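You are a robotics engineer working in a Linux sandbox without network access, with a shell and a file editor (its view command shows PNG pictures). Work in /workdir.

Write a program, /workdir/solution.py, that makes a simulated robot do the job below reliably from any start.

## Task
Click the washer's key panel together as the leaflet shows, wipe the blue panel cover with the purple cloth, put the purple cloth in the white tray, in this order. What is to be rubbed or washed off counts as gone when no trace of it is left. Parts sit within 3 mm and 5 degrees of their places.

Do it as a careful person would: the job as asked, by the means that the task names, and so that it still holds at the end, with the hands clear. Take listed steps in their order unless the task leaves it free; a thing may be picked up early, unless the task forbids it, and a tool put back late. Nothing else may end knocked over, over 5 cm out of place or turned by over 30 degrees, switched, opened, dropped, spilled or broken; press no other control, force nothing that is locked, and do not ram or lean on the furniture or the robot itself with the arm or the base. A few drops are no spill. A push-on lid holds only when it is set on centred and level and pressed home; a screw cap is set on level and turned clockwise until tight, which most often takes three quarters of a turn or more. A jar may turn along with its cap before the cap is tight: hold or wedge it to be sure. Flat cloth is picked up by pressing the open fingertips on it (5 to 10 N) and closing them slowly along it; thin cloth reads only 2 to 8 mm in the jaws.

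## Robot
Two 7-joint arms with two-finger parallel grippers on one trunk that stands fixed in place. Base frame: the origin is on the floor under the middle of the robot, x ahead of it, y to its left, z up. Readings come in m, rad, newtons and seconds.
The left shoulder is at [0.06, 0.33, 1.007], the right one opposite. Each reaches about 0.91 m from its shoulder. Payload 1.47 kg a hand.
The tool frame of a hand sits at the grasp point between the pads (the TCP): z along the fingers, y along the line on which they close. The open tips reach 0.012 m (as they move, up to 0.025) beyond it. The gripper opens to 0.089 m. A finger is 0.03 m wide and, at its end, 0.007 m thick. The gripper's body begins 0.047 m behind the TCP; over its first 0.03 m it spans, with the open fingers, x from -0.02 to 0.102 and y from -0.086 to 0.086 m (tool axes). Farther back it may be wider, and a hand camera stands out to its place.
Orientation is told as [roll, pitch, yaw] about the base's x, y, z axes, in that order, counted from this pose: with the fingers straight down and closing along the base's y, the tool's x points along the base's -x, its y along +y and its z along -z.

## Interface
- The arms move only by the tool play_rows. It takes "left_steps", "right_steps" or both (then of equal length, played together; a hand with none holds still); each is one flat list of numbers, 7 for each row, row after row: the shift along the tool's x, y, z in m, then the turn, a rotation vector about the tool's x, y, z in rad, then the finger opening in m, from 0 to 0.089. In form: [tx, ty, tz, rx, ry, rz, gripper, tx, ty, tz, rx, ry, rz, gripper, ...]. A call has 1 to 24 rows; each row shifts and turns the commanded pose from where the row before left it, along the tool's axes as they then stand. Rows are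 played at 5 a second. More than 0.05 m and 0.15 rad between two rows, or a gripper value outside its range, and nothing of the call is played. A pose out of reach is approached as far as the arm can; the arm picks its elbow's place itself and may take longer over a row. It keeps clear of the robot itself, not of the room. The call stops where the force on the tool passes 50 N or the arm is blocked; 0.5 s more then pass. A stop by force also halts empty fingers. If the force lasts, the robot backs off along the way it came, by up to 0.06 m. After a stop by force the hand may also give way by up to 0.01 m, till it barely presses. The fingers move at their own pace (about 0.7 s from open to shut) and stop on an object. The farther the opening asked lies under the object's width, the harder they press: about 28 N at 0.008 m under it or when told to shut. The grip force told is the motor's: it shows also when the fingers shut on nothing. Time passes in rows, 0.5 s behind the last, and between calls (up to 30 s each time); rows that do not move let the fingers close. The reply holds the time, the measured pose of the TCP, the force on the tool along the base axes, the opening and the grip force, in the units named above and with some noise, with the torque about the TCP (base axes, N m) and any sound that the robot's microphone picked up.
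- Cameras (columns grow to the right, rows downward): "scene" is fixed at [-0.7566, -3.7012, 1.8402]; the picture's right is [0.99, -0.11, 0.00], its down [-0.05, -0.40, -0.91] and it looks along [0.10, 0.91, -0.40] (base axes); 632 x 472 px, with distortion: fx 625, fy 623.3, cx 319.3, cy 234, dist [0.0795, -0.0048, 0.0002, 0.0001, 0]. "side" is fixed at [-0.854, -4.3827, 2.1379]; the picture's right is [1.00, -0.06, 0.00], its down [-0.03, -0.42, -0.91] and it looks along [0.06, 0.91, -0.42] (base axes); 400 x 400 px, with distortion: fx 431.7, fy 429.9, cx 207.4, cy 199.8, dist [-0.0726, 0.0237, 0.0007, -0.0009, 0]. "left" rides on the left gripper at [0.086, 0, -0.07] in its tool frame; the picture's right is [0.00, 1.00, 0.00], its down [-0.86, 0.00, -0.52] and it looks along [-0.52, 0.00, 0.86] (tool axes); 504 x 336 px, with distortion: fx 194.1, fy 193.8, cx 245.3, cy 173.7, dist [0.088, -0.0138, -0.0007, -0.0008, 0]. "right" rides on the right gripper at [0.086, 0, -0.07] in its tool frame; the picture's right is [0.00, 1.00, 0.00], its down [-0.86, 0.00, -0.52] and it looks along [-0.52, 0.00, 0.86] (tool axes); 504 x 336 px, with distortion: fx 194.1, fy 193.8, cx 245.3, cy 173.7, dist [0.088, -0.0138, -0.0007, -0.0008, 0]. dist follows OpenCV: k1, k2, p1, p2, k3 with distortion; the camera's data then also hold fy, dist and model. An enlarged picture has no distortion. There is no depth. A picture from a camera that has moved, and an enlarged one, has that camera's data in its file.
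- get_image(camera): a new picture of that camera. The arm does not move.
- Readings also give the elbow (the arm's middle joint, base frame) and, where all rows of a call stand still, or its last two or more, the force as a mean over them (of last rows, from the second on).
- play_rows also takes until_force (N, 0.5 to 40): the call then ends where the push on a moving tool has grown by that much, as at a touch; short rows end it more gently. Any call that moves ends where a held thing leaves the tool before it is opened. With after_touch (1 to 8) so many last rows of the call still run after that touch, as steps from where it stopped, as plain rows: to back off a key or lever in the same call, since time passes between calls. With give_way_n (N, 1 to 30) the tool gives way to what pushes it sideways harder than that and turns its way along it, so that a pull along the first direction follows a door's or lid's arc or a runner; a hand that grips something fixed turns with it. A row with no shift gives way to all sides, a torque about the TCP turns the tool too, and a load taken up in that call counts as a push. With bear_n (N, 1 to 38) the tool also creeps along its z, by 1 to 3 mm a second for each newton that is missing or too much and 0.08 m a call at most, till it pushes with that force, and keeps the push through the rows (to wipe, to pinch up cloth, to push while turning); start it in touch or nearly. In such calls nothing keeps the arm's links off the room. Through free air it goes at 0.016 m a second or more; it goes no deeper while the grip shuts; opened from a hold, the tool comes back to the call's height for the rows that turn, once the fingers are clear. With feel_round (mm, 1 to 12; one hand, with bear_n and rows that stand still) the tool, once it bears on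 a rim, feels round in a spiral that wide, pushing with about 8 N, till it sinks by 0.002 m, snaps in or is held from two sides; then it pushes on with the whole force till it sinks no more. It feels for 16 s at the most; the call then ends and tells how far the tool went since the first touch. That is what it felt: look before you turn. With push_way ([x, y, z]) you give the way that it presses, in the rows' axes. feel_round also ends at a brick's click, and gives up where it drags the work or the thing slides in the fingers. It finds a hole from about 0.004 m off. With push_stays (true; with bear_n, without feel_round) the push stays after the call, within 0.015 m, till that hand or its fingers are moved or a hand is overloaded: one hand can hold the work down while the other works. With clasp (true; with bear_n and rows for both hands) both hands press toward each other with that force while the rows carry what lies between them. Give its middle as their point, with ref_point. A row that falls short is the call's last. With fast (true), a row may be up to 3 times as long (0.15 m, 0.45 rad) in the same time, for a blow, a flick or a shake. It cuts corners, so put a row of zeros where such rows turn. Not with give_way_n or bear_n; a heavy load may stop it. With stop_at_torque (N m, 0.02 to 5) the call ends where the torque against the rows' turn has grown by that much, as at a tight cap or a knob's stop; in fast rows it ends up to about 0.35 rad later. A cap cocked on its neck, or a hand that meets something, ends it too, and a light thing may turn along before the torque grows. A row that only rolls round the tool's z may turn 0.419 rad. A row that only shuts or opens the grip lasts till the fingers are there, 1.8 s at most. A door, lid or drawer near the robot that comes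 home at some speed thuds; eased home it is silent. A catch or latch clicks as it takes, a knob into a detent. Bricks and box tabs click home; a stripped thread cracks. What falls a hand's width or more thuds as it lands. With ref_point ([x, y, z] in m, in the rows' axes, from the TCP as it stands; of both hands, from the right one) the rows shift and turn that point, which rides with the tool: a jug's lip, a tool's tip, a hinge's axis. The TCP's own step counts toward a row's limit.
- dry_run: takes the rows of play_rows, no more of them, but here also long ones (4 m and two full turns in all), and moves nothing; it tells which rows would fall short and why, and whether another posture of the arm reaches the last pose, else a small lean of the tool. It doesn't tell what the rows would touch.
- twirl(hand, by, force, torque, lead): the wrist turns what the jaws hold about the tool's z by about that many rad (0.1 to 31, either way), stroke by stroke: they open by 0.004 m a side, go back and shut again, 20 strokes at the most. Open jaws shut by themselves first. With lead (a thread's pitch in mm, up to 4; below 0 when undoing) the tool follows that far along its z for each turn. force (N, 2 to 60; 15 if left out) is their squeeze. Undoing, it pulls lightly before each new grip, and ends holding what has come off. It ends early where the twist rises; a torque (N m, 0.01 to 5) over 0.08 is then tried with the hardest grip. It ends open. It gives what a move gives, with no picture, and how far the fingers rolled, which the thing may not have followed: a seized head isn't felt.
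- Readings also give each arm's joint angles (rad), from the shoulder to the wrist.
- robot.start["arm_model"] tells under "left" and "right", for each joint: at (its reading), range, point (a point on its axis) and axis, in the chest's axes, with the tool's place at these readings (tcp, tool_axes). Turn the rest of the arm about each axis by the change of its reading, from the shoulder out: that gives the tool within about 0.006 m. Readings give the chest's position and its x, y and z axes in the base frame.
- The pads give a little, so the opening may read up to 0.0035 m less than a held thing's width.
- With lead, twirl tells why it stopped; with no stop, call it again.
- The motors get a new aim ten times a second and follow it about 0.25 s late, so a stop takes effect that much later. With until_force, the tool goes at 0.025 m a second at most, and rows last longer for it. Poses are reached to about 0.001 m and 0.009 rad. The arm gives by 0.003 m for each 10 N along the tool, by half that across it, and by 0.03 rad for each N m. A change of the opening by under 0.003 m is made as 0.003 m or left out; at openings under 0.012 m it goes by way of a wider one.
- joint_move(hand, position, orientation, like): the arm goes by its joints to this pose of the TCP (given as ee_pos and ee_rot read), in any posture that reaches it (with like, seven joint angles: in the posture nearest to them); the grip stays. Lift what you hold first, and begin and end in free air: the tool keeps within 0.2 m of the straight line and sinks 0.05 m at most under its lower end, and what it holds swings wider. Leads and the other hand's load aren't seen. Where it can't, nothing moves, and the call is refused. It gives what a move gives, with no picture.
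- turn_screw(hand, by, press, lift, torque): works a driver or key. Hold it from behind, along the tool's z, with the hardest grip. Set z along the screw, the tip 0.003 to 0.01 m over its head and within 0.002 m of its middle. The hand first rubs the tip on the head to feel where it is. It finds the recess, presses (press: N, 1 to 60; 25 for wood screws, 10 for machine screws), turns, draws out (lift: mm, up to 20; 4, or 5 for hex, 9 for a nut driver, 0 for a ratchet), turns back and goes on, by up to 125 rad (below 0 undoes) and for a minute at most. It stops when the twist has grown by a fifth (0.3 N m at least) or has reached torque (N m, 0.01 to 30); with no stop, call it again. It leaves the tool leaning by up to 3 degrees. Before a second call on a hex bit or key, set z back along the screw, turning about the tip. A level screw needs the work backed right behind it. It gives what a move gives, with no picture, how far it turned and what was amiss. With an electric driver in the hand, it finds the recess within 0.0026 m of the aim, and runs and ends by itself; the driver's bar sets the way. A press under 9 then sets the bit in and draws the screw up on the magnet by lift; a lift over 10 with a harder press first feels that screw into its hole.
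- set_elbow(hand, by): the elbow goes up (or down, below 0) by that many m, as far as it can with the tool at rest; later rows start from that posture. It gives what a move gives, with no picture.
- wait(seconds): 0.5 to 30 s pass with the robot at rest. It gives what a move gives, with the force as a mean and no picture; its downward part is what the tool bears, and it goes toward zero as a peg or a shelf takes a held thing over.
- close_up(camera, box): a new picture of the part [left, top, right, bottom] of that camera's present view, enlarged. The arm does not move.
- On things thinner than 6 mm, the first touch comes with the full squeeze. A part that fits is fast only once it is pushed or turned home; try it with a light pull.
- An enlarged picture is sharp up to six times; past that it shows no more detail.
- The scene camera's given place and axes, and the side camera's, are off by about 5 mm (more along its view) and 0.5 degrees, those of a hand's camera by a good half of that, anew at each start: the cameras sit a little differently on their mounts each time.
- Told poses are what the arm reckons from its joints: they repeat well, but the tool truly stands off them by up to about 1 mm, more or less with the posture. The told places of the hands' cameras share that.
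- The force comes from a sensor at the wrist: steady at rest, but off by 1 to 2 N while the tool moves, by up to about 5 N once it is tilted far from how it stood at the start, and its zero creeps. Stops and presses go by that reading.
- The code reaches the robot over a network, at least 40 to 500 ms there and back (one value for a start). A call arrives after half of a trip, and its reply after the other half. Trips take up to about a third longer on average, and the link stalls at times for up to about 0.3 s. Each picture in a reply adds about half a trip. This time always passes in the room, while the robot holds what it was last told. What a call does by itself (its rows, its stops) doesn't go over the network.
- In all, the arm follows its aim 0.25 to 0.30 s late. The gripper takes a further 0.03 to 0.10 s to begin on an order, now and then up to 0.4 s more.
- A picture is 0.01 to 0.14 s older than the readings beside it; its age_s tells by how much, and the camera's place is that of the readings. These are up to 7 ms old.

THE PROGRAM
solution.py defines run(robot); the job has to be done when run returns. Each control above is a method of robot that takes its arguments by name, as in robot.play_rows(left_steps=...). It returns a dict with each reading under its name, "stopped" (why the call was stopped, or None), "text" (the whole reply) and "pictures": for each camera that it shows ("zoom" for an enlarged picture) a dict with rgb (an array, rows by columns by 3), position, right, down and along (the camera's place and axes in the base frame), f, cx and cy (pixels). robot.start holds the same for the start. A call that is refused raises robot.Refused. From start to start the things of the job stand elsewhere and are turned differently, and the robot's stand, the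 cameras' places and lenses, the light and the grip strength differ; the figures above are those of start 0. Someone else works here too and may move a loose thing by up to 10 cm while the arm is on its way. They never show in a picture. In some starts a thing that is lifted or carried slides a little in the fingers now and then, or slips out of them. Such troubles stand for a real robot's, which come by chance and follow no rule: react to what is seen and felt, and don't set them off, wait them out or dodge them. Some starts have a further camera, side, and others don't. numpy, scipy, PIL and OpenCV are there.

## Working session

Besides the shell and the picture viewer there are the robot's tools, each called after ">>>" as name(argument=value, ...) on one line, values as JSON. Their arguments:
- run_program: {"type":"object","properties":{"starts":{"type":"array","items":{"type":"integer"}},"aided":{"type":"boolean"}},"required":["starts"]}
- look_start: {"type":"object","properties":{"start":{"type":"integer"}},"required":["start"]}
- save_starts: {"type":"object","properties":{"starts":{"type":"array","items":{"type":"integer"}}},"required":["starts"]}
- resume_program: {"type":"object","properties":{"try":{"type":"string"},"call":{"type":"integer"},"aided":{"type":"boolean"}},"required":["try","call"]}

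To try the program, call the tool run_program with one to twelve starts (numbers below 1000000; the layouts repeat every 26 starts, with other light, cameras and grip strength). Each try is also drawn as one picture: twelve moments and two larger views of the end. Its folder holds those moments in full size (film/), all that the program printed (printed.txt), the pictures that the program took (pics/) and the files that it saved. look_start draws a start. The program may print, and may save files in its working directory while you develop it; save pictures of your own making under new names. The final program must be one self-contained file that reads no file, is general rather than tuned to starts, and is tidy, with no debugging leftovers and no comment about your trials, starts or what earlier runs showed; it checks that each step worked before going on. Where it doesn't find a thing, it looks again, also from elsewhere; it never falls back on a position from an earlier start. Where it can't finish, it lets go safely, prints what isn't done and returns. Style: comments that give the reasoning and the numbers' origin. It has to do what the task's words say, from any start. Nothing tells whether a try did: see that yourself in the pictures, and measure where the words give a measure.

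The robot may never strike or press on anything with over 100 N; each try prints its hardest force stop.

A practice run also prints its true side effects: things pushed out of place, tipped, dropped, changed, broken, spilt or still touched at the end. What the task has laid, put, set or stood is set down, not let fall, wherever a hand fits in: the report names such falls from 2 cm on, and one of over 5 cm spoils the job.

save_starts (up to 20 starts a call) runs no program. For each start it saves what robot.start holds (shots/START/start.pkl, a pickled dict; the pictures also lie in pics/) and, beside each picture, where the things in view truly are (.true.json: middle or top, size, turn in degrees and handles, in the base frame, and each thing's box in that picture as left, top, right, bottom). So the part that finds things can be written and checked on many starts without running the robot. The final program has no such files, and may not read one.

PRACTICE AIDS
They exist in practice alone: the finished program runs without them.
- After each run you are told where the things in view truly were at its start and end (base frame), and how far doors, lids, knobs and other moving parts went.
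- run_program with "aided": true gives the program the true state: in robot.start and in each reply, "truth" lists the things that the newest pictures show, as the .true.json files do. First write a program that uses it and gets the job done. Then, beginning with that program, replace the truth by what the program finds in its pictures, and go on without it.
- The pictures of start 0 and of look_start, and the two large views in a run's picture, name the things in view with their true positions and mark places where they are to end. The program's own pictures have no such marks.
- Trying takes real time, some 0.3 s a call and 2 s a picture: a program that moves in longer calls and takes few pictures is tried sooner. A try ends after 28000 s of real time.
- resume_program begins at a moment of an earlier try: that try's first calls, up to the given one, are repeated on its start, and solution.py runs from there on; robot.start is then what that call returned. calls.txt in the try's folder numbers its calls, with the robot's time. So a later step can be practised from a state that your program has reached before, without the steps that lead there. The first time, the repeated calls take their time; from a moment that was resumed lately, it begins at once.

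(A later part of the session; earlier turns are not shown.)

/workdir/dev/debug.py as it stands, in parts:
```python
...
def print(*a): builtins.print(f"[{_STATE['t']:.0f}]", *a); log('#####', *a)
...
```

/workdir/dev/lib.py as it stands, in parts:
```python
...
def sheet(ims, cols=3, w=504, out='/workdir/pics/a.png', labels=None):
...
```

>>> run_program(starts=[110,111,112,113,114,115,116,117,118,119,120,121])

```text
start 110: the program ran to its end; ended at 745 s after 445 calls; force stops 0; side effects: none; picture: runs/063_start110/film.png
truly, at the start (base frame, m): green circuit board middle [0.661, 0.024, 0.747], turned -93.0 degrees; black display block middle [0.746, -0.263, 0.746], turned -84.0 degrees; blue panel cover middle [0.581, 0.012, 0.747], turned -89.0 degrees; silver key cap middle [0.591, -0.247, 0.75], turned -163.0 degrees; silver key cap middle [0.68, -0.203, 0.75], turned 176.0 degrees; silver key cap middle [0.547, -0.309, 0.75], turned -164.0 degrees; silver key cap middle [0.678, -0.253, 0.75], turned -164.0 degrees; red key cap middle [0.595, -0.205, 0.75], turned 180.0 degrees; green key cap middle [0.668, -0.343, 0.75], turned -176.0 degrees; purple cloth middle [0.62, 0.382, 0.743], its own corners [[0.529, 0.426, 0.742], [0.531, 0.425, 0.745], [0.71, 0.421, 0.745], [0.708, 0.424, 0.742]], 56% lying open; panel tray top [0.86, 0.385, 0.744], turned -90.0 degrees; beige panel shell middle [0.76, 0.05, 0.764], turned -90.0 degrees
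truly, at the end (base frame, m): green circuit board middle [0.761, 0.051, 0.767], turned -90.0 degrees; black display block middle [0.761, 0.156, 0.769], turned -90.0 degrees; blue panel cover middle [0.76, 0.051, 0.772], turned -90.0 degrees; silver key cap middle [0.761, -0.049, 0.778], turned -134.0 degrees; silver key cap middle [0.761, -0.019, 0.778], turned -167.0 degrees; silver key cap middle [0.761, 0.011, 0.778], turned -142.0 degrees; silver key cap middle [0.761, 0.041, 0.778], turned -157.0 degrees; red key cap middle [0.761, -0.082, 0.778], turned -146.0 degrees; green key cap middle [0.761, -0.114, 0.778], turned -148.0 degrees; purple cloth middle [0.879, 0.37, 0.761], its own corners [[0.871, 0.411, 0.748], [0.869, 0.392, 0.746], [0.855, 0.435, 0.746], [0.869, 0.413, 0.751]], 30% lying open; panel tray top [0.86, 0.385, 0.744], turned -90.0 degrees; white tray middle [0.86, 0.385, 0.755], turned -90.0 degrees; beige panel shell middle [0.76, 0.051, 0.764], turned -90.0 degrees
Done: the board on its pins
Done: the display on its header
Done: the cover on the shell
Done: the silver cap in hole 1
Done: the silver cap in hole 2
Done: the silver cap in hole 3
Done: the silver cap in hole 4
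Done: the red cap in hole 5
Done: the green cap in hole 6
Done: the check of the caps
Done: the cover wiped
Done: the cloth in the tray

start 111: the program ran to its end; ended at 853 s after 441 calls; force stops 0; side effects: none; picture: runs/063_start111/film.png
truly, at the start (base frame, m): green circuit board middle [0.667, 0.047, 0.747], turned -93.0 degrees; black display block middle [0.74, -0.298, 0.746], turned -111.0 degrees; blue panel cover middle [0.583, 0.028, 0.747], turned -87.0 degrees; silver key cap middle [0.598, -0.243, 0.75], turned -171.0 degrees; silver key cap middle [0.66, -0.202, 0.75], turned 155.0 degrees; silver key cap middle [0.58, -0.308, 0.75], turned 158.0 degrees; silver key cap middle [0.541, -0.246, 0.75], turned 179.0 degrees; red key cap middle [0.708, -0.202, 0.75], turned -148.0 degrees; green key cap middle [0.651, -0.276, 0.75], turned -173.0 degrees; purple cloth middle [0.62, 0.382, 0.743], its own corners [[0.53, 0.426, 0.742], [0.531, 0.425, 0.745], [0.71, 0.421, 0.745], [0.709, 0.424, 0.742]], 56% lying open; panel tray top [0.86, 0.385, 0.744], turned -90.0 degrees; teal t-shirt middle [0.771, -0.689, 0.742], its own corners (two of the hem, then the upper outer ends) [[0.565, -0.887, 0.742], [0.518, -0.557, 0.742], [0.85, -0.424, 0.743], [0.92, -0.923, 0.743]], the middle of its top edge [0.972, -0.661, 0.742], 100% lying open; beige panel shell middle [0.76, 0.05, 0.764], turned -90.0 degrees
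truly, at the end (base frame, m): green circuit board middle [0.759, 0.051, 0.767], turned -90.0 degrees; black display block middle [0.759, 0.156, 0.769], turned -90.0 degrees; blue panel cover middle [0.759, 0.05, 0.772], turned -90.0 degrees; silver key cap middle [0.759, 0.011, 0.778], turned -134.0 degrees; silver key cap middle [0.759, -0.019, 0.778], turned 170.0 degrees; silver key cap middle [0.759, 0.041, 0.778], turned -171.0 degrees; silver key cap middle [0.759, -0.049, 0.778], turned -152.0 degrees; red key cap middle [0.759, -0.082, 0.778], turned -135.0 degrees; green key cap middle [0.759, -0.114, 0.778], turned -144.0 degrees; purple cloth middle [0.877, 0.38, 0.76], its own corners [[0.875, 0.38, 0.746], [0.855, 0.389, 0.746], [0.857, 0.435, 0.746], [0.861, 0.405, 0.745]], 28% lying open; panel tray top [0.86, 0.385, 0.744], turned -90.0 degrees; white tray middle [0.86, 0.385, 0.755], turned -90.0 degrees; beige panel shell middle [0.759, 0.05, 0.764], turned -90.0 degrees
Done: the board on its pins
Done: the display on its header
Done: the cover on the shell
Done: the silver cap in hole 1
Done: the silver cap in hole 2
Done: the silver cap in hole 3
Done: the silver cap in hole 4
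Done: the red cap in hole 5
Done: the green cap in hole 6
Done: the check of the caps
Done: the cover wiped
Done: the cloth in the tray

start 112: the program ran to its end; ended at 825 s after 514 calls; force stops 0; side effects: none; picture: runs/063_start112/film.png
truly, at the start (base frame, m): green circuit board middle [0.673, 0.119, 0.747], turned -93.0 degrees; black display block middle [0.738, -0.255, 0.746], turned -102.0 degrees; blue panel cover middle [0.573, 0.039, 0.747], turned -89.0 degrees; silver key cap middle [0.545, -0.217, 0.75], turned 146.0 degrees; silver key cap middle [0.664, -0.125, 0.75], turned -170.0 degrees; silver key cap middle [0.589, -0.354, 0.75], turned 167.0 degrees; silver key cap middle [0.614, -0.25, 0.75], turned -152.0 degrees; red key cap middle [0.679, -0.225, 0.75], turned -179.0 degrees; green key cap middle [0.657, -0.317, 0.75], turned 155.0 degrees; purple cloth middle [0.62, 0.382, 0.743], its own corners [[0.53, 0.426, 0.742], [0.531, 0.425, 0.745], [0.71, 0.421, 0.745], [0.709, 0.424, 0.742]], 56% lying open; panel tray top [0.86, 0.385, 0.744], turned -90.0 degrees
truly, at the end (base frame, m): green circuit board middle [0.76, 0.05, 0.767], turned -90.0 degrees; black display block middle [0.76, 0.155, 0.769], turned -90.0 degrees; blue panel cover middle [0.76, 0.049, 0.772], turned -90.0 degrees; purple cloth middle [0.876, 0.388, 0.76], its own corners [[0.859, 0.397, 0.749], [0.86, 0.398, 0.746], [0.855, 0.419, 0.745], [0.859, 0.403, 0.746]], 27% lying open; panel tray top [0.86, 0.385, 0.744], turned -90.0 degrees; white tray middle [0.86, 0.385, 0.755], turned -90.0 degrees; beige panel shell middle [0.76, 0.049, 0.764], turned -90.0 degrees
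  the green circuit board slipped out of the fingers
Done: the board on its pins
Done: the display on its header
Done: the cover on the shell
Done: the silver cap in hole 1
  the cap slipped out of the fingers
  the silver cap has to be set upright in the open first
  the silver cap has to be set upright in the open first
Done: the silver cap in hole 2
Done: the silver cap in hole 3
Done: the silver cap in hole 4
Done: the red cap in hole 5
Done: the green cap in hole 6
Done: the check of the caps
Done: the cover wiped
Done: the cloth in the tray

start 113: the program ran to its end; ended at 742 s after 456 calls; force stops 0; side effects: none; picture: runs/063_start113/film.png
truly, at the start (base frame, m): green circuit board middle [0.656, 0.07, 0.747], turned -94.0 degrees; black display block middle [0.78, -0.306, 0.746], turned -64.0 degrees; blue panel cover middle [0.576, 0.098, 0.747], turned -90.0 degrees; silver key cap middle [0.549, -0.208, 0.75], turned -153.0 degrees; silver key cap middle [0.693, -0.191, 0.75], turned -156.0 degrees; silver key cap middle [0.547, -0.275, 0.75], turned 164.0 degrees; silver key cap middle [0.61, -0.157, 0.75], turned 177.0 degrees; red key cap middle [0.606, -0.244, 0.75], turned 173.0 degrees; green key cap middle [0.625, -0.315, 0.75], turned 177.0 degrees; purple cloth middle [0.62, 0.382, 0.743], its own corners [[0.529, 0.426, 0.742], [0.531, 0.425, 0.745], [0.71, 0.421, 0.745], [0.708, 0.424, 0.742]], 56% lying open; panel tray top [0.86, 0.385, 0.744], turned -90.0 degrees
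truly, at the end (base frame, m): green circuit board middle [0.761, 0.051, 0.767], turned -90.0 degrees; black display block middle [0.761, 0.156, 0.769], turned -90.0 degrees; blue panel cover middle [0.76, 0.051, 0.772], turned -90.0 degrees; purple cloth middle [0.874, 0.377, 0.759], its own corners [[0.866, 0.382, 0.746], [0.855, 0.361, 0.747], [0.84, 0.433, 0.746], [0.844, 0.401, 0.745]], 32% lying open; panel tray top [0.86, 0.385, 0.744], turned -90.0 degrees; white tray middle [0.86, 0.385, 0.755], turned -90.0 degrees; beige panel shell middle [0.76, 0.051, 0.764], turned -90.0 degrees
Done: the board on its pins
Done: the display on its header
Done: the cover on the shell
Done: the silver cap in hole 1
Done: the silver cap in hole 2
Done: the silver cap in hole 3
Done: the silver cap in hole 4
Done: the red cap in hole 5
Done: the green cap in hole 6
Done: the check of the caps
Done: the cover wiped
Done: the cloth in the tray

start 114: the program ran to its end; ended at 786 s after 467 calls; force stops 0; side effects: none; picture: runs/063_start114/film.png
truly, at the start (base frame, m): green circuit board middle [0.668, 0.043, 0.747], turned -90.0 degrees; black display block middle [0.773, -0.267, 0.746], turned -89.0 degrees; blue panel cover middle [0.567, 0.123, 0.747], turned -82.0 degrees; silver key cap middle [0.718, -0.223, 0.75], turned 145.0 degrees; silver key cap middle [0.585, -0.107, 0.75], turned 168.0 degrees; silver key cap middle [0.577, -0.313, 0.75], turned -150.0 degrees; silver key cap middle [0.711, -0.282, 0.75], turned 177.0 degrees; red key cap middle [0.606, -0.227, 0.75], turned -147.0 degrees; green key cap middle [0.64, -0.303, 0.75], turned -144.0 degrees; purple cloth middle [0.62, 0.382, 0.743], its own corners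 [[0.53, 0.426, 0.742], [0.531, 0.425, 0.745], [0.71, 0.421, 0.745], [0.709, 0.424, 0.742]], 56% lying open; panel tray top [0.86, 0.385, 0.744], turned -90.0 degrees
truly, at the end (base frame, m): green circuit board middle [0.759, 0.051, 0.767], turned -90.0 degrees; black display block middle [0.76, 0.156, 0.769], turned -90.0 degrees; blue panel cover middle [0.76, 0.05, 0.772], turned -90.0 degrees; silver key cap middle [0.759, -0.019, 0.778], turned 146.0 degrees; silver key cap middle [0.759, -0.049, 0.778], turned -174.0 degrees; silver key cap middle [0.759, 0.011, 0.778], turned -118.0 degrees; red key cap middle [0.759, -0.082, 0.778], turned -117.0 degrees; green key cap middle [0.759, -0.114, 0.778], turned -116.0 degrees; purple cloth middle [0.875, 0.368, 0.761], its own corners [[0.866, 0.411, 0.747], [0.861, 0.388, 0.745], [0.856, 0.433, 0.746], [0.865, 0.414, 0.75]], 30% lying open; panel tray top [0.86, 0.385, 0.744], turned -90.0 degrees; white tray middle [0.86, 0.385, 0.755], turned -90.0 degrees; beige panel shell middle [0.76, 0.05, 0.764], turned -90.0 degrees
Done: the board on its pins
Done: the display on its header
Done: the cover on the shell
Done: the silver cap in hole 1
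Done: the silver cap in hole 2
Done: the silver cap in hole 3
Done: the silver cap in hole 4
Done: the red cap in hole 5
  the jaws did not close on the cap
Done: the green cap in hole 6
Done: the check of the caps
Done: the cover wiped
Done: the cloth in the tray

start 115: the program ran to its end; ended at 818 s after 526 calls; force stops 0; side effects: none; picture: runs/063_start115/film.png
truly, at the start (base frame, m): green circuit board middle [0.651, 0.132, 0.747], turned -88.0 degrees; black display block middle [0.765, -0.233, 0.746], turned -96.0 degrees; blue panel cover middle [0.561, 0.012, 0.747], turned -87.0 degrees; silver key cap middle [0.711, -0.308, 0.75], turned 175.0 degrees; silver key cap middle [0.634, -0.19, 0.75], turned -154.0 degrees; silver key cap middle [0.702, -0.207, 0.75], turned 158.0 degrees; silver key cap middle [0.646, -0.146, 0.75], turned 175.0 degrees; red key cap middle [0.64, -0.241, 0.75], turned -170.0 degrees; green key cap middle [0.599, -0.29, 0.75], turned 149.0 degrees; purple cloth middle [0.62, 0.382, 0.743], its own corners [[0.53, 0.426, 0.742], [0.531, 0.425, 0.745], [0.71, 0.421, 0.745], [0.709, 0.424, 0.742]], 56% lying open; panel tray top [0.86, 0.385, 0.744], turned -90.0 degrees
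truly, at the end (base frame, m): green circuit board middle [0.76, 0.05, 0.767], turned -90.0 degrees; black display block middle [0.76, 0.155, 0.769], turned -90.0 degrees; blue panel cover middle [0.76, 0.05, 0.772], turned -90.0 degrees; purple cloth middle [0.88, 0.377, 0.761], its own corners [[0.881, 0.375, 0.746], [0.862, 0.386, 0.749], [0.857, 0.432, 0.746], [0.861, 0.403, 0.745]], 29% lying open; panel tray top [0.86, 0.385, 0.744], turned -90.0 degrees; white tray middle [0.86, 0.385, 0.755], turned -90.0 degrees; beige panel shell middle [0.76, 0.05, 0.764], turned -90.0 degrees
Done: the board on its pins
Done: the display on its header
  the blue cover slipped out of the fingers
Done: the cover on the shell
Done: the silver cap in hole 1
Done: the silver cap in hole 2
Done: the silver cap in hole 3
Done: the silver cap in hole 4
Done: the red cap in hole 5
  the cap slipped out of the fingers
  the green cap has to be set upright in the open first
  the green cap has to be set upright in the open first
  the green cap has to be set upright in the open first
Done: the green cap in hole 6
Done: the check of the caps
Done: the cover wiped
Done: the cloth in the tray

start 116: the program ran to its end; ended at 917 s after 484 calls; force stops 0; side effects: none; picture: runs/063_start116/film.png
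truly, at the start (base frame, m): green circuit board middle [0.662, 0.121, 0.747], turned -93.0 degrees; black display block middle [0.781, -0.289, 0.746], turned -59.0 degrees; blue panel cover middle [0.569, 0.092, 0.747], turned -86.0 degrees; silver key cap middle [0.611, -0.143, 0.75], turned 155.0 degrees; silver key cap middle [0.665, -0.153, 0.75], turned -171.0 degrees; silver key cap middle [0.595, -0.309, 0.75], turned 146.0 degrees; silver key cap middle [0.583, -0.259, 0.75], turned -159.0 degrees; red key cap middle [0.635, -0.207, 0.75], turned -163.0 degrees; green key cap middle [0.667, -0.355, 0.75], turned 170.0 degrees; purple cloth middle [0.62, 0.382, 0.743], its own corners [[0.53, 0.426, 0.742], [0.531, 0.425, 0.745], [0.71, 0.421, 0.745], [0.709, 0.424, 0.742]], 56% lying open; panel tray top [0.86, 0.385, 0.744], turned -90.0 degrees
truly, at the end (base frame, m): green circuit board middle [0.761, 0.051, 0.767], turned -90.0 degrees; black display block middle [0.761, 0.156, 0.769], turned -90.0 degrees; blue panel cover middle [0.76, 0.05, 0.772], turned -90.0 degrees; purple cloth middle [0.878, 0.38, 0.759], its own corners [[0.861, 0.395, 0.746], [0.86, 0.376, 0.746], [0.854, 0.416, 0.745], [0.857, 0.402, 0.745]], 28% lying open; panel tray top [0.86, 0.385, 0.744], turned -90.0 degrees; white tray middle [0.86, 0.385, 0.755], turned -90.0 degrees; beige panel shell middle [0.76, 0.05, 0.764], turned -90.0 degrees
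Done: the board on its pins
  the jaws did not close on the black display
Done: the display on its header
Done: the cover on the shell
Done: the silver cap in hole 1
Done: the silver cap in hole 2
Done: the silver cap in hole 3
Done: the silver cap in hole 4
Done: the red cap in hole 5
Done: the green cap in hole 6
Done: the check of the caps
Done: the cover wiped
Done: the cloth in the tray

start 117: the program ran to its end; ended at 738 s after 444 calls; force stops 0; side effects: none; picture: runs/063_start117/film.png
truly, at the start (base frame, m): green circuit board middle [0.677, 0.131, 0.747], turned -91.0 degrees; black display block middle [0.719, -0.253, 0.746], turned -82.0 degrees; blue panel cover middle [0.572, 0.057, 0.747], turned -93.0 degrees; silver key cap middle [0.563, -0.258, 0.75], turned -158.0 degrees; silver key cap middle [0.643, -0.213, 0.75], turned -150.0 degrees; silver key cap middle [0.552, -0.333, 0.75], turned 143.0 degrees; silver key cap middle [0.627, -0.277, 0.75], turned -165.0 degrees; red key cap middle [0.667, -0.119, 0.75], turned -159.0 degrees; green key cap middle [0.54, -0.206, 0.75], turned -156.0 degrees; purple cloth middle [0.62, 0.382, 0.743], its own corners [[0.53, 0.426, 0.742], [0.531, 0.425, 0.745], [0.71, 0.421, 0.745], [0.709, 0.424, 0.742]], 56% lying open; panel tray top [0.86, 0.385, 0.744], turned -90.0 degrees
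truly, at the end (base frame, m): green circuit board middle [0.76, 0.051, 0.767], turned -90.0 degrees; black display block middle [0.76, 0.156, 0.769], turned -90.0 degrees; blue panel cover middle [0.76, 0.05, 0.772], turned -90.0 degrees; silver key cap middle [0.76, -0.019, 0.778], turned -128.0 degrees; silver key cap middle [0.76, -0.049, 0.778], turned -135.0 degrees; silver key cap middle [0.76, 0.041, 0.778], turned -172.0 degrees; silver key cap middle [0.76, 0.011, 0.778], turned -136.0 degrees; red key cap middle [0.76, -0.082, 0.778], turned -161.0 degrees; green key cap middle [0.76, -0.114, 0.778], turned -126.0 degrees; purple cloth middle [0.871, 0.352, 0.762], its own corners [[0.861, 0.386, 0.746], [0.858, 0.372, 0.746], [0.855, 0.423, 0.746], [0.85, 0.388, 0.751]], 30% lying open; panel tray top [0.86, 0.385, 0.744], turned -90.0 degrees; white tray middle [0.86, 0.385, 0.755], turned -90.0 degrees; beige panel shell middle [0.76, 0.05, 0.764], turned -90.0 degrees
Done: the board on its pins
Done: the display on its header
Done: the cover on the shell
Done: the silver cap in hole 1
Done: the silver cap in hole 2
Done: the silver cap in hole 3
Done: the silver cap in hole 4
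Done: the red cap in hole 5
Done: the green cap in hole 6
Done: the check of the caps
Done: the cover wiped
Done: the cloth in the tray

start 118: the program ran to its end; ended at 748 s after 460 calls; force stops 0; side effects: none; picture: runs/063_start118/film.png
truly, at the start (base frame, m): green circuit board middle [0.658, 0.096, 0.747], turned -90.0 degrees; black display block middle [0.733, -0.302, 0.746], turned -97.0 degrees; blue panel cover middle [0.576, 0.07, 0.747], turned -85.0 degrees; silver key cap middle [0.605, -0.158, 0.75], turned 157.0 degrees; silver key cap middle [0.67, -0.217, 0.75], turned -154.0 degrees; silver key cap middle [0.661, -0.39, 0.75], turned 177.0 degrees; silver key cap middle [0.638, -0.27, 0.75], turned 169.0 degrees; red key cap middle [0.561, -0.187, 0.75], turned 175.0 degrees; green key cap middle [0.644, -0.337, 0.75], turned -163.0 degrees; purple cloth middle [0.62, 0.382, 0.743], its own corners [[0.529, 0.426, 0.742], [0.531, 0.425, 0.745], [0.71, 0.421, 0.745], [0.708, 0.424, 0.742]], 56% lying open; panel tray top [0.86, 0.385, 0.744], turned -90.0 degrees
truly, at the end (base frame, m): green circuit board middle [0.76, 0.05, 0.767], turned -90.0 degrees; black display block middle [0.76, 0.155, 0.769], turned -90.0 degrees; blue panel cover middle [0.759, 0.051, 0.772], turned -90.0 degrees; purple cloth middle [0.877, 0.381, 0.758], its own corners [[0.859, 0.36, 0.745], [0.852, 0.356, 0.748], [0.846, 0.432, 0.746], [0.846, 0.4, 0.746]], 27% lying open; panel tray top [0.86, 0.385, 0.744], turned -90.0 degrees; white tray middle [0.86, 0.385, 0.755], turned -90.0 degrees; beige panel shell middle [0.759, 0.051, 0.764], turned -90.0 degrees
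Done: the board on its pins
Done: the display on its header
  the blue cover slipped out of the fingers
Done: the cover on the shell
Done: the silver cap in hole 1
Done: the silver cap in hole 2
Done: the silver cap in hole 3
Done: the silver cap in hole 4
Done: the red cap in hole 5
Done: the green cap in hole 6
Done: the check of the caps
Done: the cover wiped
Done: the cloth in the tray

start 119: the program ran to its end; ended at 756 s after 471 calls; force stops 0; side effects: none; picture: runs/063_start119/film.png
truly, at the start (base frame, m): green circuit board middle [0.654, 0.01, 0.747], turned -86.0 degrees; black display block middle [0.727, -0.29, 0.746], turned -90.0 degrees; blue panel cover middle [0.562, 0.047, 0.747], turned -95.0 degrees; silver key cap middle [0.6, -0.255, 0.75], turned 156.0 degrees; silver key cap middle [0.665, -0.204, 0.75], turned 159.0 degrees; silver key cap middle [0.721, -0.39, 0.75], turned 148.0 degrees; silver key cap middle [0.772, -0.24, 0.75], turned -170.0 degrees; red key cap middle [0.598, -0.199, 0.75], turned -164.0 degrees; green key cap middle [0.674, -0.247, 0.75], turned -163.0 degrees; purple cloth middle [0.62, 0.382, 0.743], its own corners [[0.53, 0.426, 0.742], [0.531, 0.425, 0.745], [0.71, 0.421, 0.745], [0.709, 0.424, 0.742]], 56% lying open; panel tray top [0.86, 0.385, 0.744], turned -90.0 degrees; teal t-shirt middle [0.771, -0.689, 0.742], its own corners (two of the hem, then the upper outer ends) [[0.565, -0.887, 0.742], [0.518, -0.557, 0.742], [0.85, -0.424, 0.743], [0.92, -0.923, 0.743]], the middle of its top edge [0.972, -0.661, 0.742], 100% lying open
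truly, at the end (base frame, m): green circuit board middle [0.759, 0.051, 0.767], turned -90.0 degrees; black display block middle [0.76, 0.156, 0.769], turned -90.0 degrees; blue panel cover middle [0.76, 0.05, 0.772], turned -90.0 degrees; purple cloth middle [0.881, 0.38, 0.757], its own corners [[0.865, 0.358, 0.746], [0.856, 0.35, 0.748], [0.855, 0.438, 0.75], [0.858, 0.437, 0.745]], 27% lying open; panel tray top [0.86, 0.385, 0.744], turned -90.0 degrees; white tray middle [0.86, 0.385, 0.755], turned -90.0 degrees; beige panel shell middle [0.76, 0.05, 0.764], turned -90.0 degrees
  the green circuit board slipped out of the fingers
Done: the board on its pins
Done: the display on its header
Done: the cover on the shell
Done: the silver cap in hole 1
Done: the silver cap in hole 2
Done: the silver cap in hole 3
Done: the silver cap in hole 4
Done: the red cap in hole 5
  the cap slipped out of the fingers
Done: the green cap in hole 6
Done: the check of the caps
Done: the cover wiped
Done: the cloth in the tray

start 120: the program ran to its end; ended at 700 s after 456 calls; force stops 0; side effects: none; picture: runs/063_start120/film.png
truly, at the start (base frame, m): green circuit board middle [0.664, 0.06, 0.747], turned -93.0 degrees; black display block middle [0.77, -0.268, 0.746], turned -72.0 degrees; blue panel cover middle [0.574, 0.125, 0.747], turned -91.0 degrees; silver key cap middle [0.6, -0.141, 0.75], turned -157.0 degrees; silver key cap middle [0.689, -0.182, 0.75], turned 171.0 degrees; silver key cap middle [0.61, -0.317, 0.75], turned -150.0 degrees; silver key cap middle [0.648, -0.222, 0.75], turned 152.0 degrees; red key cap middle [0.702, -0.249, 0.75], turned 157.0 degrees; green key cap middle [0.685, -0.369, 0.75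], turned -166.0 degrees; purple cloth middle [0.62, 0.382, 0.743], its own corners [[0.53, 0.426, 0.742], [0.531, 0.425, 0.745], [0.71, 0.421, 0.745], [0.709, 0.424, 0.742]], 56% lying open; panel tray top [0.86, 0.385, 0.744], turned -90.0 degrees; beige panel shell middle [0.76, 0.05, 0.764], turned -90.0 degrees; white tray middle [0.86, 0.385, 0.755], turned -90.0 degrees
truly, at the end (base frame, m): green circuit board middle [0.76, 0.05, 0.767], turned -90.0 degrees; black display block middle [0.76, 0.155, 0.769], turned -90.0 degrees; blue panel cover middle [0.76, 0.05, 0.772], turned -90.0 degrees; purple cloth middle [0.881, 0.362, 0.753], its own corners [[0.863, 0.369, 0.747], [0.863, 0.363, 0.745], [0.844, 0.433, 0.746], [0.865, 0.389, 0.746]], 38% lying open; panel tray top [0.86, 0.385, 0.744], turned -90.0 degrees; white tray middle [0.86, 0.385, 0.755], turned -90.0 degrees; beige panel shell middle [0.76, 0.05, 0.764], turned -90.0 degrees
Done: the board on its pins
Done: the display on its header
Done: the cover on the shell
Done: the silver cap in hole 1
Done: the silver cap in hole 2
  the jaws did not close on the cap
Done: the silver cap in hole 3
Done: the silver cap in hole 4
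Done: the red cap in hole 5
Done: the green cap in hole 6
Done: the check of the caps
Done: the cover wiped
Done: the cloth in the tray

start 121: the program ran to its end; ended at 833 s after 476 calls; force stops 0; side effects: none; picture: runs/063_start121/film.png
truly, at the start (base frame, m): green circuit board middle [0.66, 0.096, 0.747], turned -92.0 degrees; black display block middle [0.755, -0.232, 0.746], turned -103.0 degrees; blue panel cover middle [0.562, 0.101, 0.747], turned -84.0 degrees; silver key cap middle [0.546, -0.148, 0.75], turned -145.0 degrees; silver key cap middle [0.656, -0.125, 0.75], turned -171.0 degrees; silver key cap middle [0.528, -0.309, 0.75], turned -178.0 degrees; silver key cap middle [0.584, -0.276, 0.75], turned -148.0 degrees; red key cap middle [0.673, -0.271, 0.75], turned -169.0 degrees; green key cap middle [0.699, -0.219, 0.75], turned -153.0 degrees; purple cloth middle [0.62, 0.382, 0.743], its own corners [[0.529, 0.426, 0.742], [0.531, 0.425, 0.745], [0.71, 0.421, 0.745], [0.708, 0.424, 0.742]], 56% lying open; panel tray top [0.86, 0.385, 0.744], turned -90.0 degrees; beige panel shell middle [0.76, 0.05, 0.764], turned -90.0 degrees
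truly, at the end (base frame, m): green circuit board middle [0.759, 0.051, 0.767], turned -90.0 degrees; black display block middle [0.759, 0.156, 0.769], turned -89.0 degrees; blue panel cover middle [0.759, 0.051, 0.772], turned -90.0 degrees; silver key cap middle [0.759, -0.049, 0.778], turned -133.0 degrees; silver key cap middle [0.759, -0.019, 0.778], turned -155.0 degrees; silver key cap middle [0.759, 0.041, 0.778], turned -155.0 degrees; silver key cap middle [0.759, 0.011, 0.778], turned -117.0 degrees; red key cap middle [0.759, -0.082, 0.778], turned -136.0 degrees; green key cap middle [0.759, -0.114, 0.778], turned -133.0 degrees; purple cloth middle [0.878, 0.385, 0.76], its own corners [[0.873, 0.388, 0.745], [0.855, 0.395, 0.746], [0.859, 0.437, 0.749], [0.861, 0.413, 0.745]], 27% lying open; panel tray top [0.86, 0.385, 0.744], turned -90.0 degrees; white tray middle [0.86, 0.385, 0.755], turned -90.0 degrees; beige panel shell middle [0.759, 0.051, 0.764], turned -90.0 degrees
Done: the board on its pins
Done: the display on its header
  the blue cover slipped out of the fingers
Done: the cover on the shell
Done: the silver cap in hole 1
Done: the silver cap in hole 2
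Done: the silver cap in hole 3
Done: the silver cap in hole 4
Done: the red cap in hole 5
Done: the green cap in hole 6
Done: the check of the caps
Done: the cover wiped
Done: the cloth in the tray
```

```bash
cd /workdir; md5sum solution.py; wc -l solution.py; ls runs | tail -15; ls runs/063_start112 runs/063_start112/film; ls runs/063_start112/pics | grep png | tail -30; cat dev/lib.py | head -80
```

```text
8a069146ab890c132a280bd0cc78ed82  solution.py
1868 solution.py
062_start109
062_start98
062_start99
063_start110
063_start111
063_start112
063_start113
063_start114
063_start115
063_start116
063_start117
063_start118
063_start119
063_start120
063_start121
runs/063_start112:
calls.txt
film
film.png
pics
printed.txt
solution.py

runs/063_start112/film:
00_0s.png
01_30s.png
02_71s.png
03_96s.png
04_160s.png
05_202s.png
06_282s.png
07_350s.png
08_483s.png
09_599s.png
10_777s.png
11_825s.png
444_right.png
445_zoom.png
452_right.png
453_zoom.png
454_zoom.png
470_right.png
471_zoom.png
473_right.png
475_right.png
476_zoom.png
478_right.png
479_zoom.png
485_right.png
486_zoom.png
487_zoom.png
503_right.png
504_zoom.png
508_left.png
510_left.png
513_left.png
515_left.png
517_left.png
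519_left.png
546_left.png
547_zoom.png
549_left.png
551_left.png
553_left.png
555_left.png
563_left.png
import pickle, glob, time, sys, os
for f in sorted(glob.glob('/workdir/src/*.py')): exec(open(f).read())
np.set_printoptions(suppress=True, linewidth=220, precision=2)
def show(p): return f"{(p.t*1000).round(1)} {np.degrees(Rotation.from_matrix(p.R).as_euler('xyz')).round(1)}"
def R_(run): return glob.glob(f'/workdir/runs/{run}*')[0]
class Pic:
    def __init__(s, run, n):
        d = pickle.load(open(f'{R_(run)}/shots/{n:03d}.pkl', 'rb')); s.__dict__.update(d)
        s.shots = [Shot(p, d['gap'], Pose(*d['mount']), d['tint']) for p in d['pics']]
        s.tool, s.held = Pose(*d['tool']), Pose(*d['held']); s.expected = s.tool @ s.held
def features(shapes, pose, shots):
    out = {}
    for sh in shots:
        e = find_edges(shapes, pose, sh, 0.8*MM)
        if not e: continue
        miss = ((sh.project(pose.carry(e[0])) - e[1]) * e[2]).sum(1) / e[3]
        met = (e[4] > 0) & (abs(miss) < np.maximum(0.4*MM, 0.6/e[3]))
        for k in set(e[5]): out.setdefault(int(k), []).extend(zip(met[e[5] == k], miss[e[5] == k]*1000))
    return {k: (len(v), round(float(np.mean([a for a, b in v])), 2), round(float(np.median([b for a, b in v])), 2)) for k, v in sorted(out.items())}
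def draw(shot, shapes=(), pose=None, k=1.5, w=None):
    if w: k = w/shot.rgb.shape[1]
    im = cv2.resize(shot.rgb.astype(np.uint8)[:, :, ::-1], None, fx=k, fy=k, interpolation=cv2.INTER_CUBIC)
    for sh in shapes:
        P, _ = sh.outline(pose.inverse().carry(shot.pose.t)); W = pose.carry(P)
        for (u, v), ok in zip(shot.project(W), shot.sees(W)):
            if abs(u) < 2000 and abs(v) < 2000: cv2.circle(im, (int(round(((u+.5)*k-.5)*8)), int(round(((v+.5)*k-.5)*8))), 5, (0, 255, 255) if ok else (0, 0, 255), -1, cv2.LINE_AA, 3)
    return im
def sheet(ims, cols=3, w=504, out='/workdir/pics/a.png', labels=None):
    h = int(w*2/3); cs = []
    for i, im in enumerate(ims):
        k = min(w/im.shape[1], h/im.shape[0]); im = cv2.resize(im, None, fx=k, fy=k, interpolation=cv2.INTER_AREA if k < 1 else cv2.INTER_CUBIC)[:h, :w]
        c = np.zeros((h, w, 3), np.uint8); c[:im.shape[0], :im.shape[1]] = im
        if labels: cv2.putText(c, str(labels[i]), (4, 16), 0, 0.5, (0, 255, 255), 1)
        cs.append(c)
    while len(cs) % cols: cs.append(np.zeros_like(cs[0]))
    cv2.imwrite(out, np.vstack([np.hstack(cs[i:i+cols]) for i in range(0, len(cs), cols)]))
```

```bash
cd /workdir; cat runs/063_start112/printed.txt; tail -40 runs/063_start112/calls.txt | cut -c1-160
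```

```text
  the green circuit board slipped out of the fingers
Done: the board on its pins
Done: the display on its header
Done: the cover on the shell
Done: the silver cap in hole 1
  the cap slipped out of the fingers
  the silver cap has to be set upright in the open first
  the silver cap has to be set upright in the open first
Done: the silver cap in hole 2
Done: the silver cap in hole 3
Done: the silver cap in hole 4
Done: the red cap in hole 5
Done: the green cap in hole 6
Done: the check of the caps
Done: the cover wiped
Done: the cloth in the tray
475 719.7 s play_rows
476 721.6 s play_rows
477 735.1 s play_rows
478 737.5 s play_rows
479 740.0 s play_rows
480 745.0 s play_rows
481 748.2 s play_rows
482 749.2 s play_rows
483 750.9 s play_rows
484 756.4 s play_rows
485 758.0 s play_rows
486 763.5 s play_rows
487 764.9 s play_rows
488 770.4 s play_rows
489 771.9 s play_rows
490 777.3 s play_rows
491 778.8 s play_rows
492 784.2 s play_rows
493 785.7 s play_rows
494 791.1 s play_rows
495 793.4 s play_rows
496 795.5 s play_rows
497 795.6 s get_image
498 795.8 s close_up
499 799.6 s play_rows
500 799.7 s get_image
501 801.4 s play_rows
502 801.5 s get_image
503 803.9 s play_rows
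504 804.0 s get_image
505 805.8 s play_rows
506 805.9 s get_image
507 812.4 s play_rows
508 813.5 s play_rows
509 816.9 s play_rows
510 819.0 s play_rows
511 821.4 s play_rows
512 823.1 s play_rows
513 823.2 s get_image
514 825.2 s joint_move
```

```bash
cd /workdir; cat > dev/ends63.py <<'E'
import sys, glob, cv2, numpy as np
sys.path.insert(0,'dev')
from lib import sheet
run=sys.argv[1]
caps,wins,trays,L=[],[],[],[]
for d in sorted(glob.glob(f'runs/{run}_start*')):
    ps=sorted(glob.glob(d+'/pics/*.png'), key=lambda p:int(p.split('/')[-1].split('_')[0]))
    zs=[p for p in ps if p.endswith('zoom.png')]
    ls=[p for p in ps if p.endswith('left.png')]
    lastright=max(i for i,p in enumerate(ps) if p.endswith('right.png'))
    capz=[p for p in ps[lastright:lastright+3] if p.endswith('zoom.png')]
    caps.append(cv2.imread(capz[0])); wins.append(cv2.imread(zs[-1])); trays.append(cv2.imread(ls[-1])); L.append(d[-3:])
    print(d, capz[0].split('/')[-1], zs[-1].split('/')[-1], ls[-1].split('/')[-1])
sheet(caps,4,420,'pics/a.png',L); sheet(wins,4,420,'pics/b.png',L); sheet(trays,4,420,'pics/c.png',L)
E
python3 dev/ends63.py 063
```

```text
runs/063_start110 435_zoom.png 480_zoom.png 491_left.png
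runs/063_start111 438_zoom.png 481_zoom.png 493_left.png
runs/063_start112 504_zoom.png 547_zoom.png 563_left.png
runs/063_start113 441_zoom.png 488_zoom.png 500_left.png
runs/063_start114 459_zoom.png 502_zoom.png 514_left.png
runs/063_start115 522_zoom.png 565_zoom.png 576_left.png
runs/063_start116 482_zoom.png 525_zoom.png 536_left.png
runs/063_start117 436_zoom.png 479_zoom.png 491_left.png
runs/063_start118 453_zoom.png 497_zoom.png 508_left.png
runs/063_start119 459_zoom.png 506_zoom.png 518_left.png
runs/063_start120 450_zoom.png 493_zoom.png 505_left.png
runs/063_start121 472_zoom.png 515_zoom.png 526_left.png
```

View /workdir/pics/a.png

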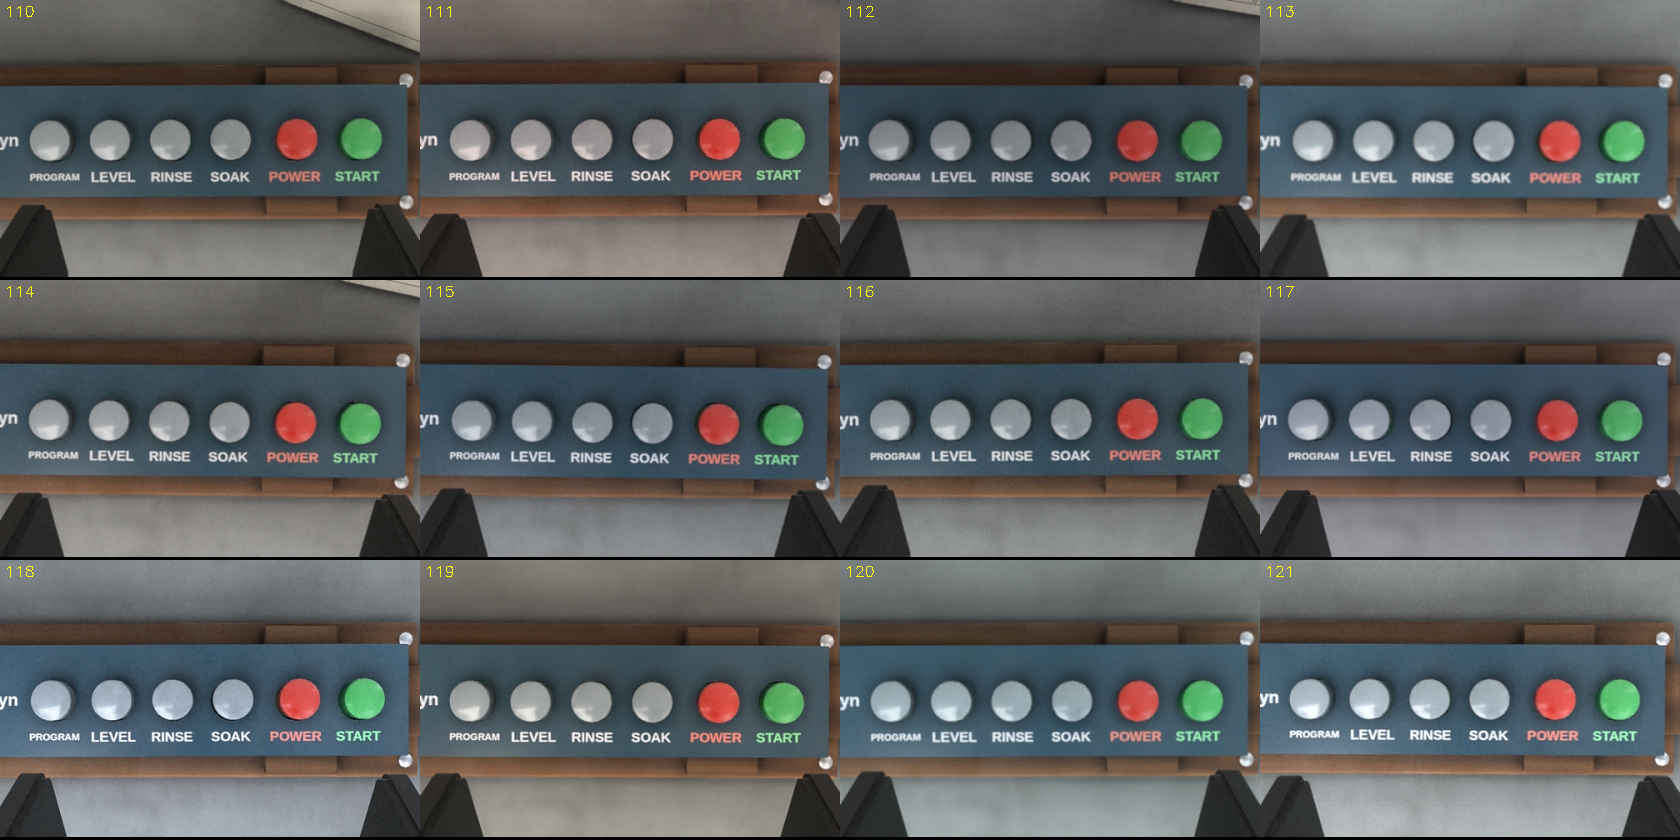

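View /workdir/pics/b.png

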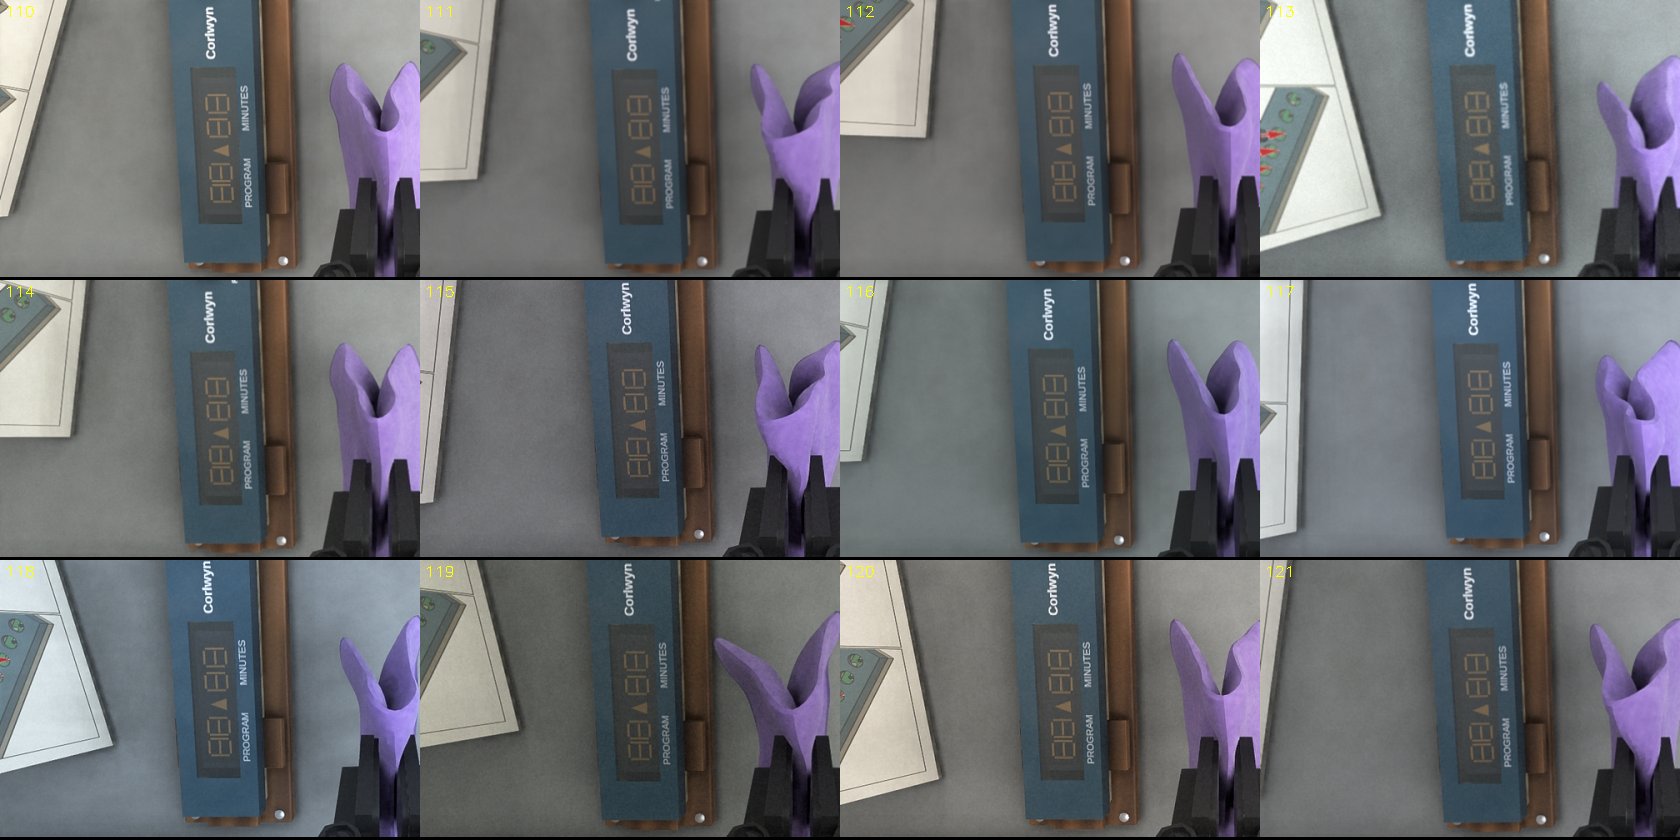

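View /workdir/pics/c.png

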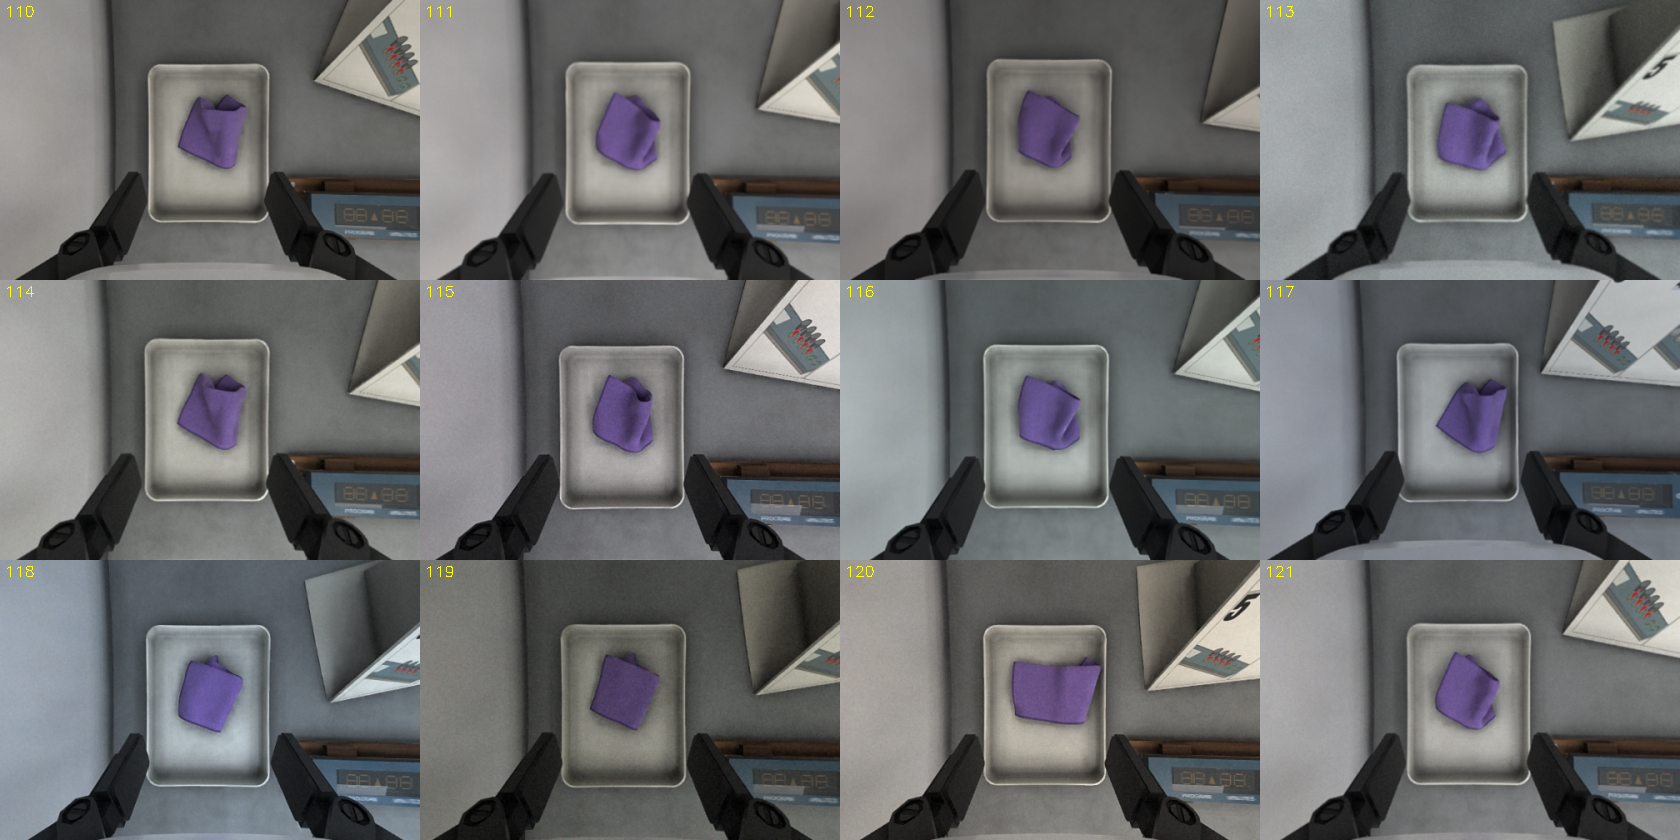

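```bash
cd /workdir; cat > dev/strip63.py <<'E'
import sys, glob, cv2, numpy as np
sys.path.insert(0,'dev')
from lib import sheet
ims,L=[],[]
for s in (110,112,115,118,119,120):
    d=f'runs/063_start{s}'
    ps=sorted(glob.glob(d+'/pics/*.png'), key=lambda p:int(p.split('/')[-1].split('_')[0]))
    ls=[p for p in ps if p.endswith('left.png')]
    zs=[p for p in ps if p.endswith('zoom.png')]
    im=cv2.imread(ls[-1]); ims.append(im[205:305,354:504]); L.append(f'{s} tray view')
    z=cv2.imread(zs[-1]); h,w=z.shape[:2]
    c=z[int(h*.15):int(h*.9), int(w*.36):int(w*.72)]
    ims.append(cv2.rotate(c, cv2.ROTATE_90_CLOCKWISE)); L.append(f'{s} check view')
sheet(ims,4,440,'pics/a.png',L)
E
python3 dev/strip63.py; grep -n -i "smear\|smudge\|trace\|print" src/*wipe* 2>/dev/null | head -30; ls src
```

```text
a_geometry.py
b_vision.py
c_parts.py
d_hand.py
e_find.py
f_job.py
```

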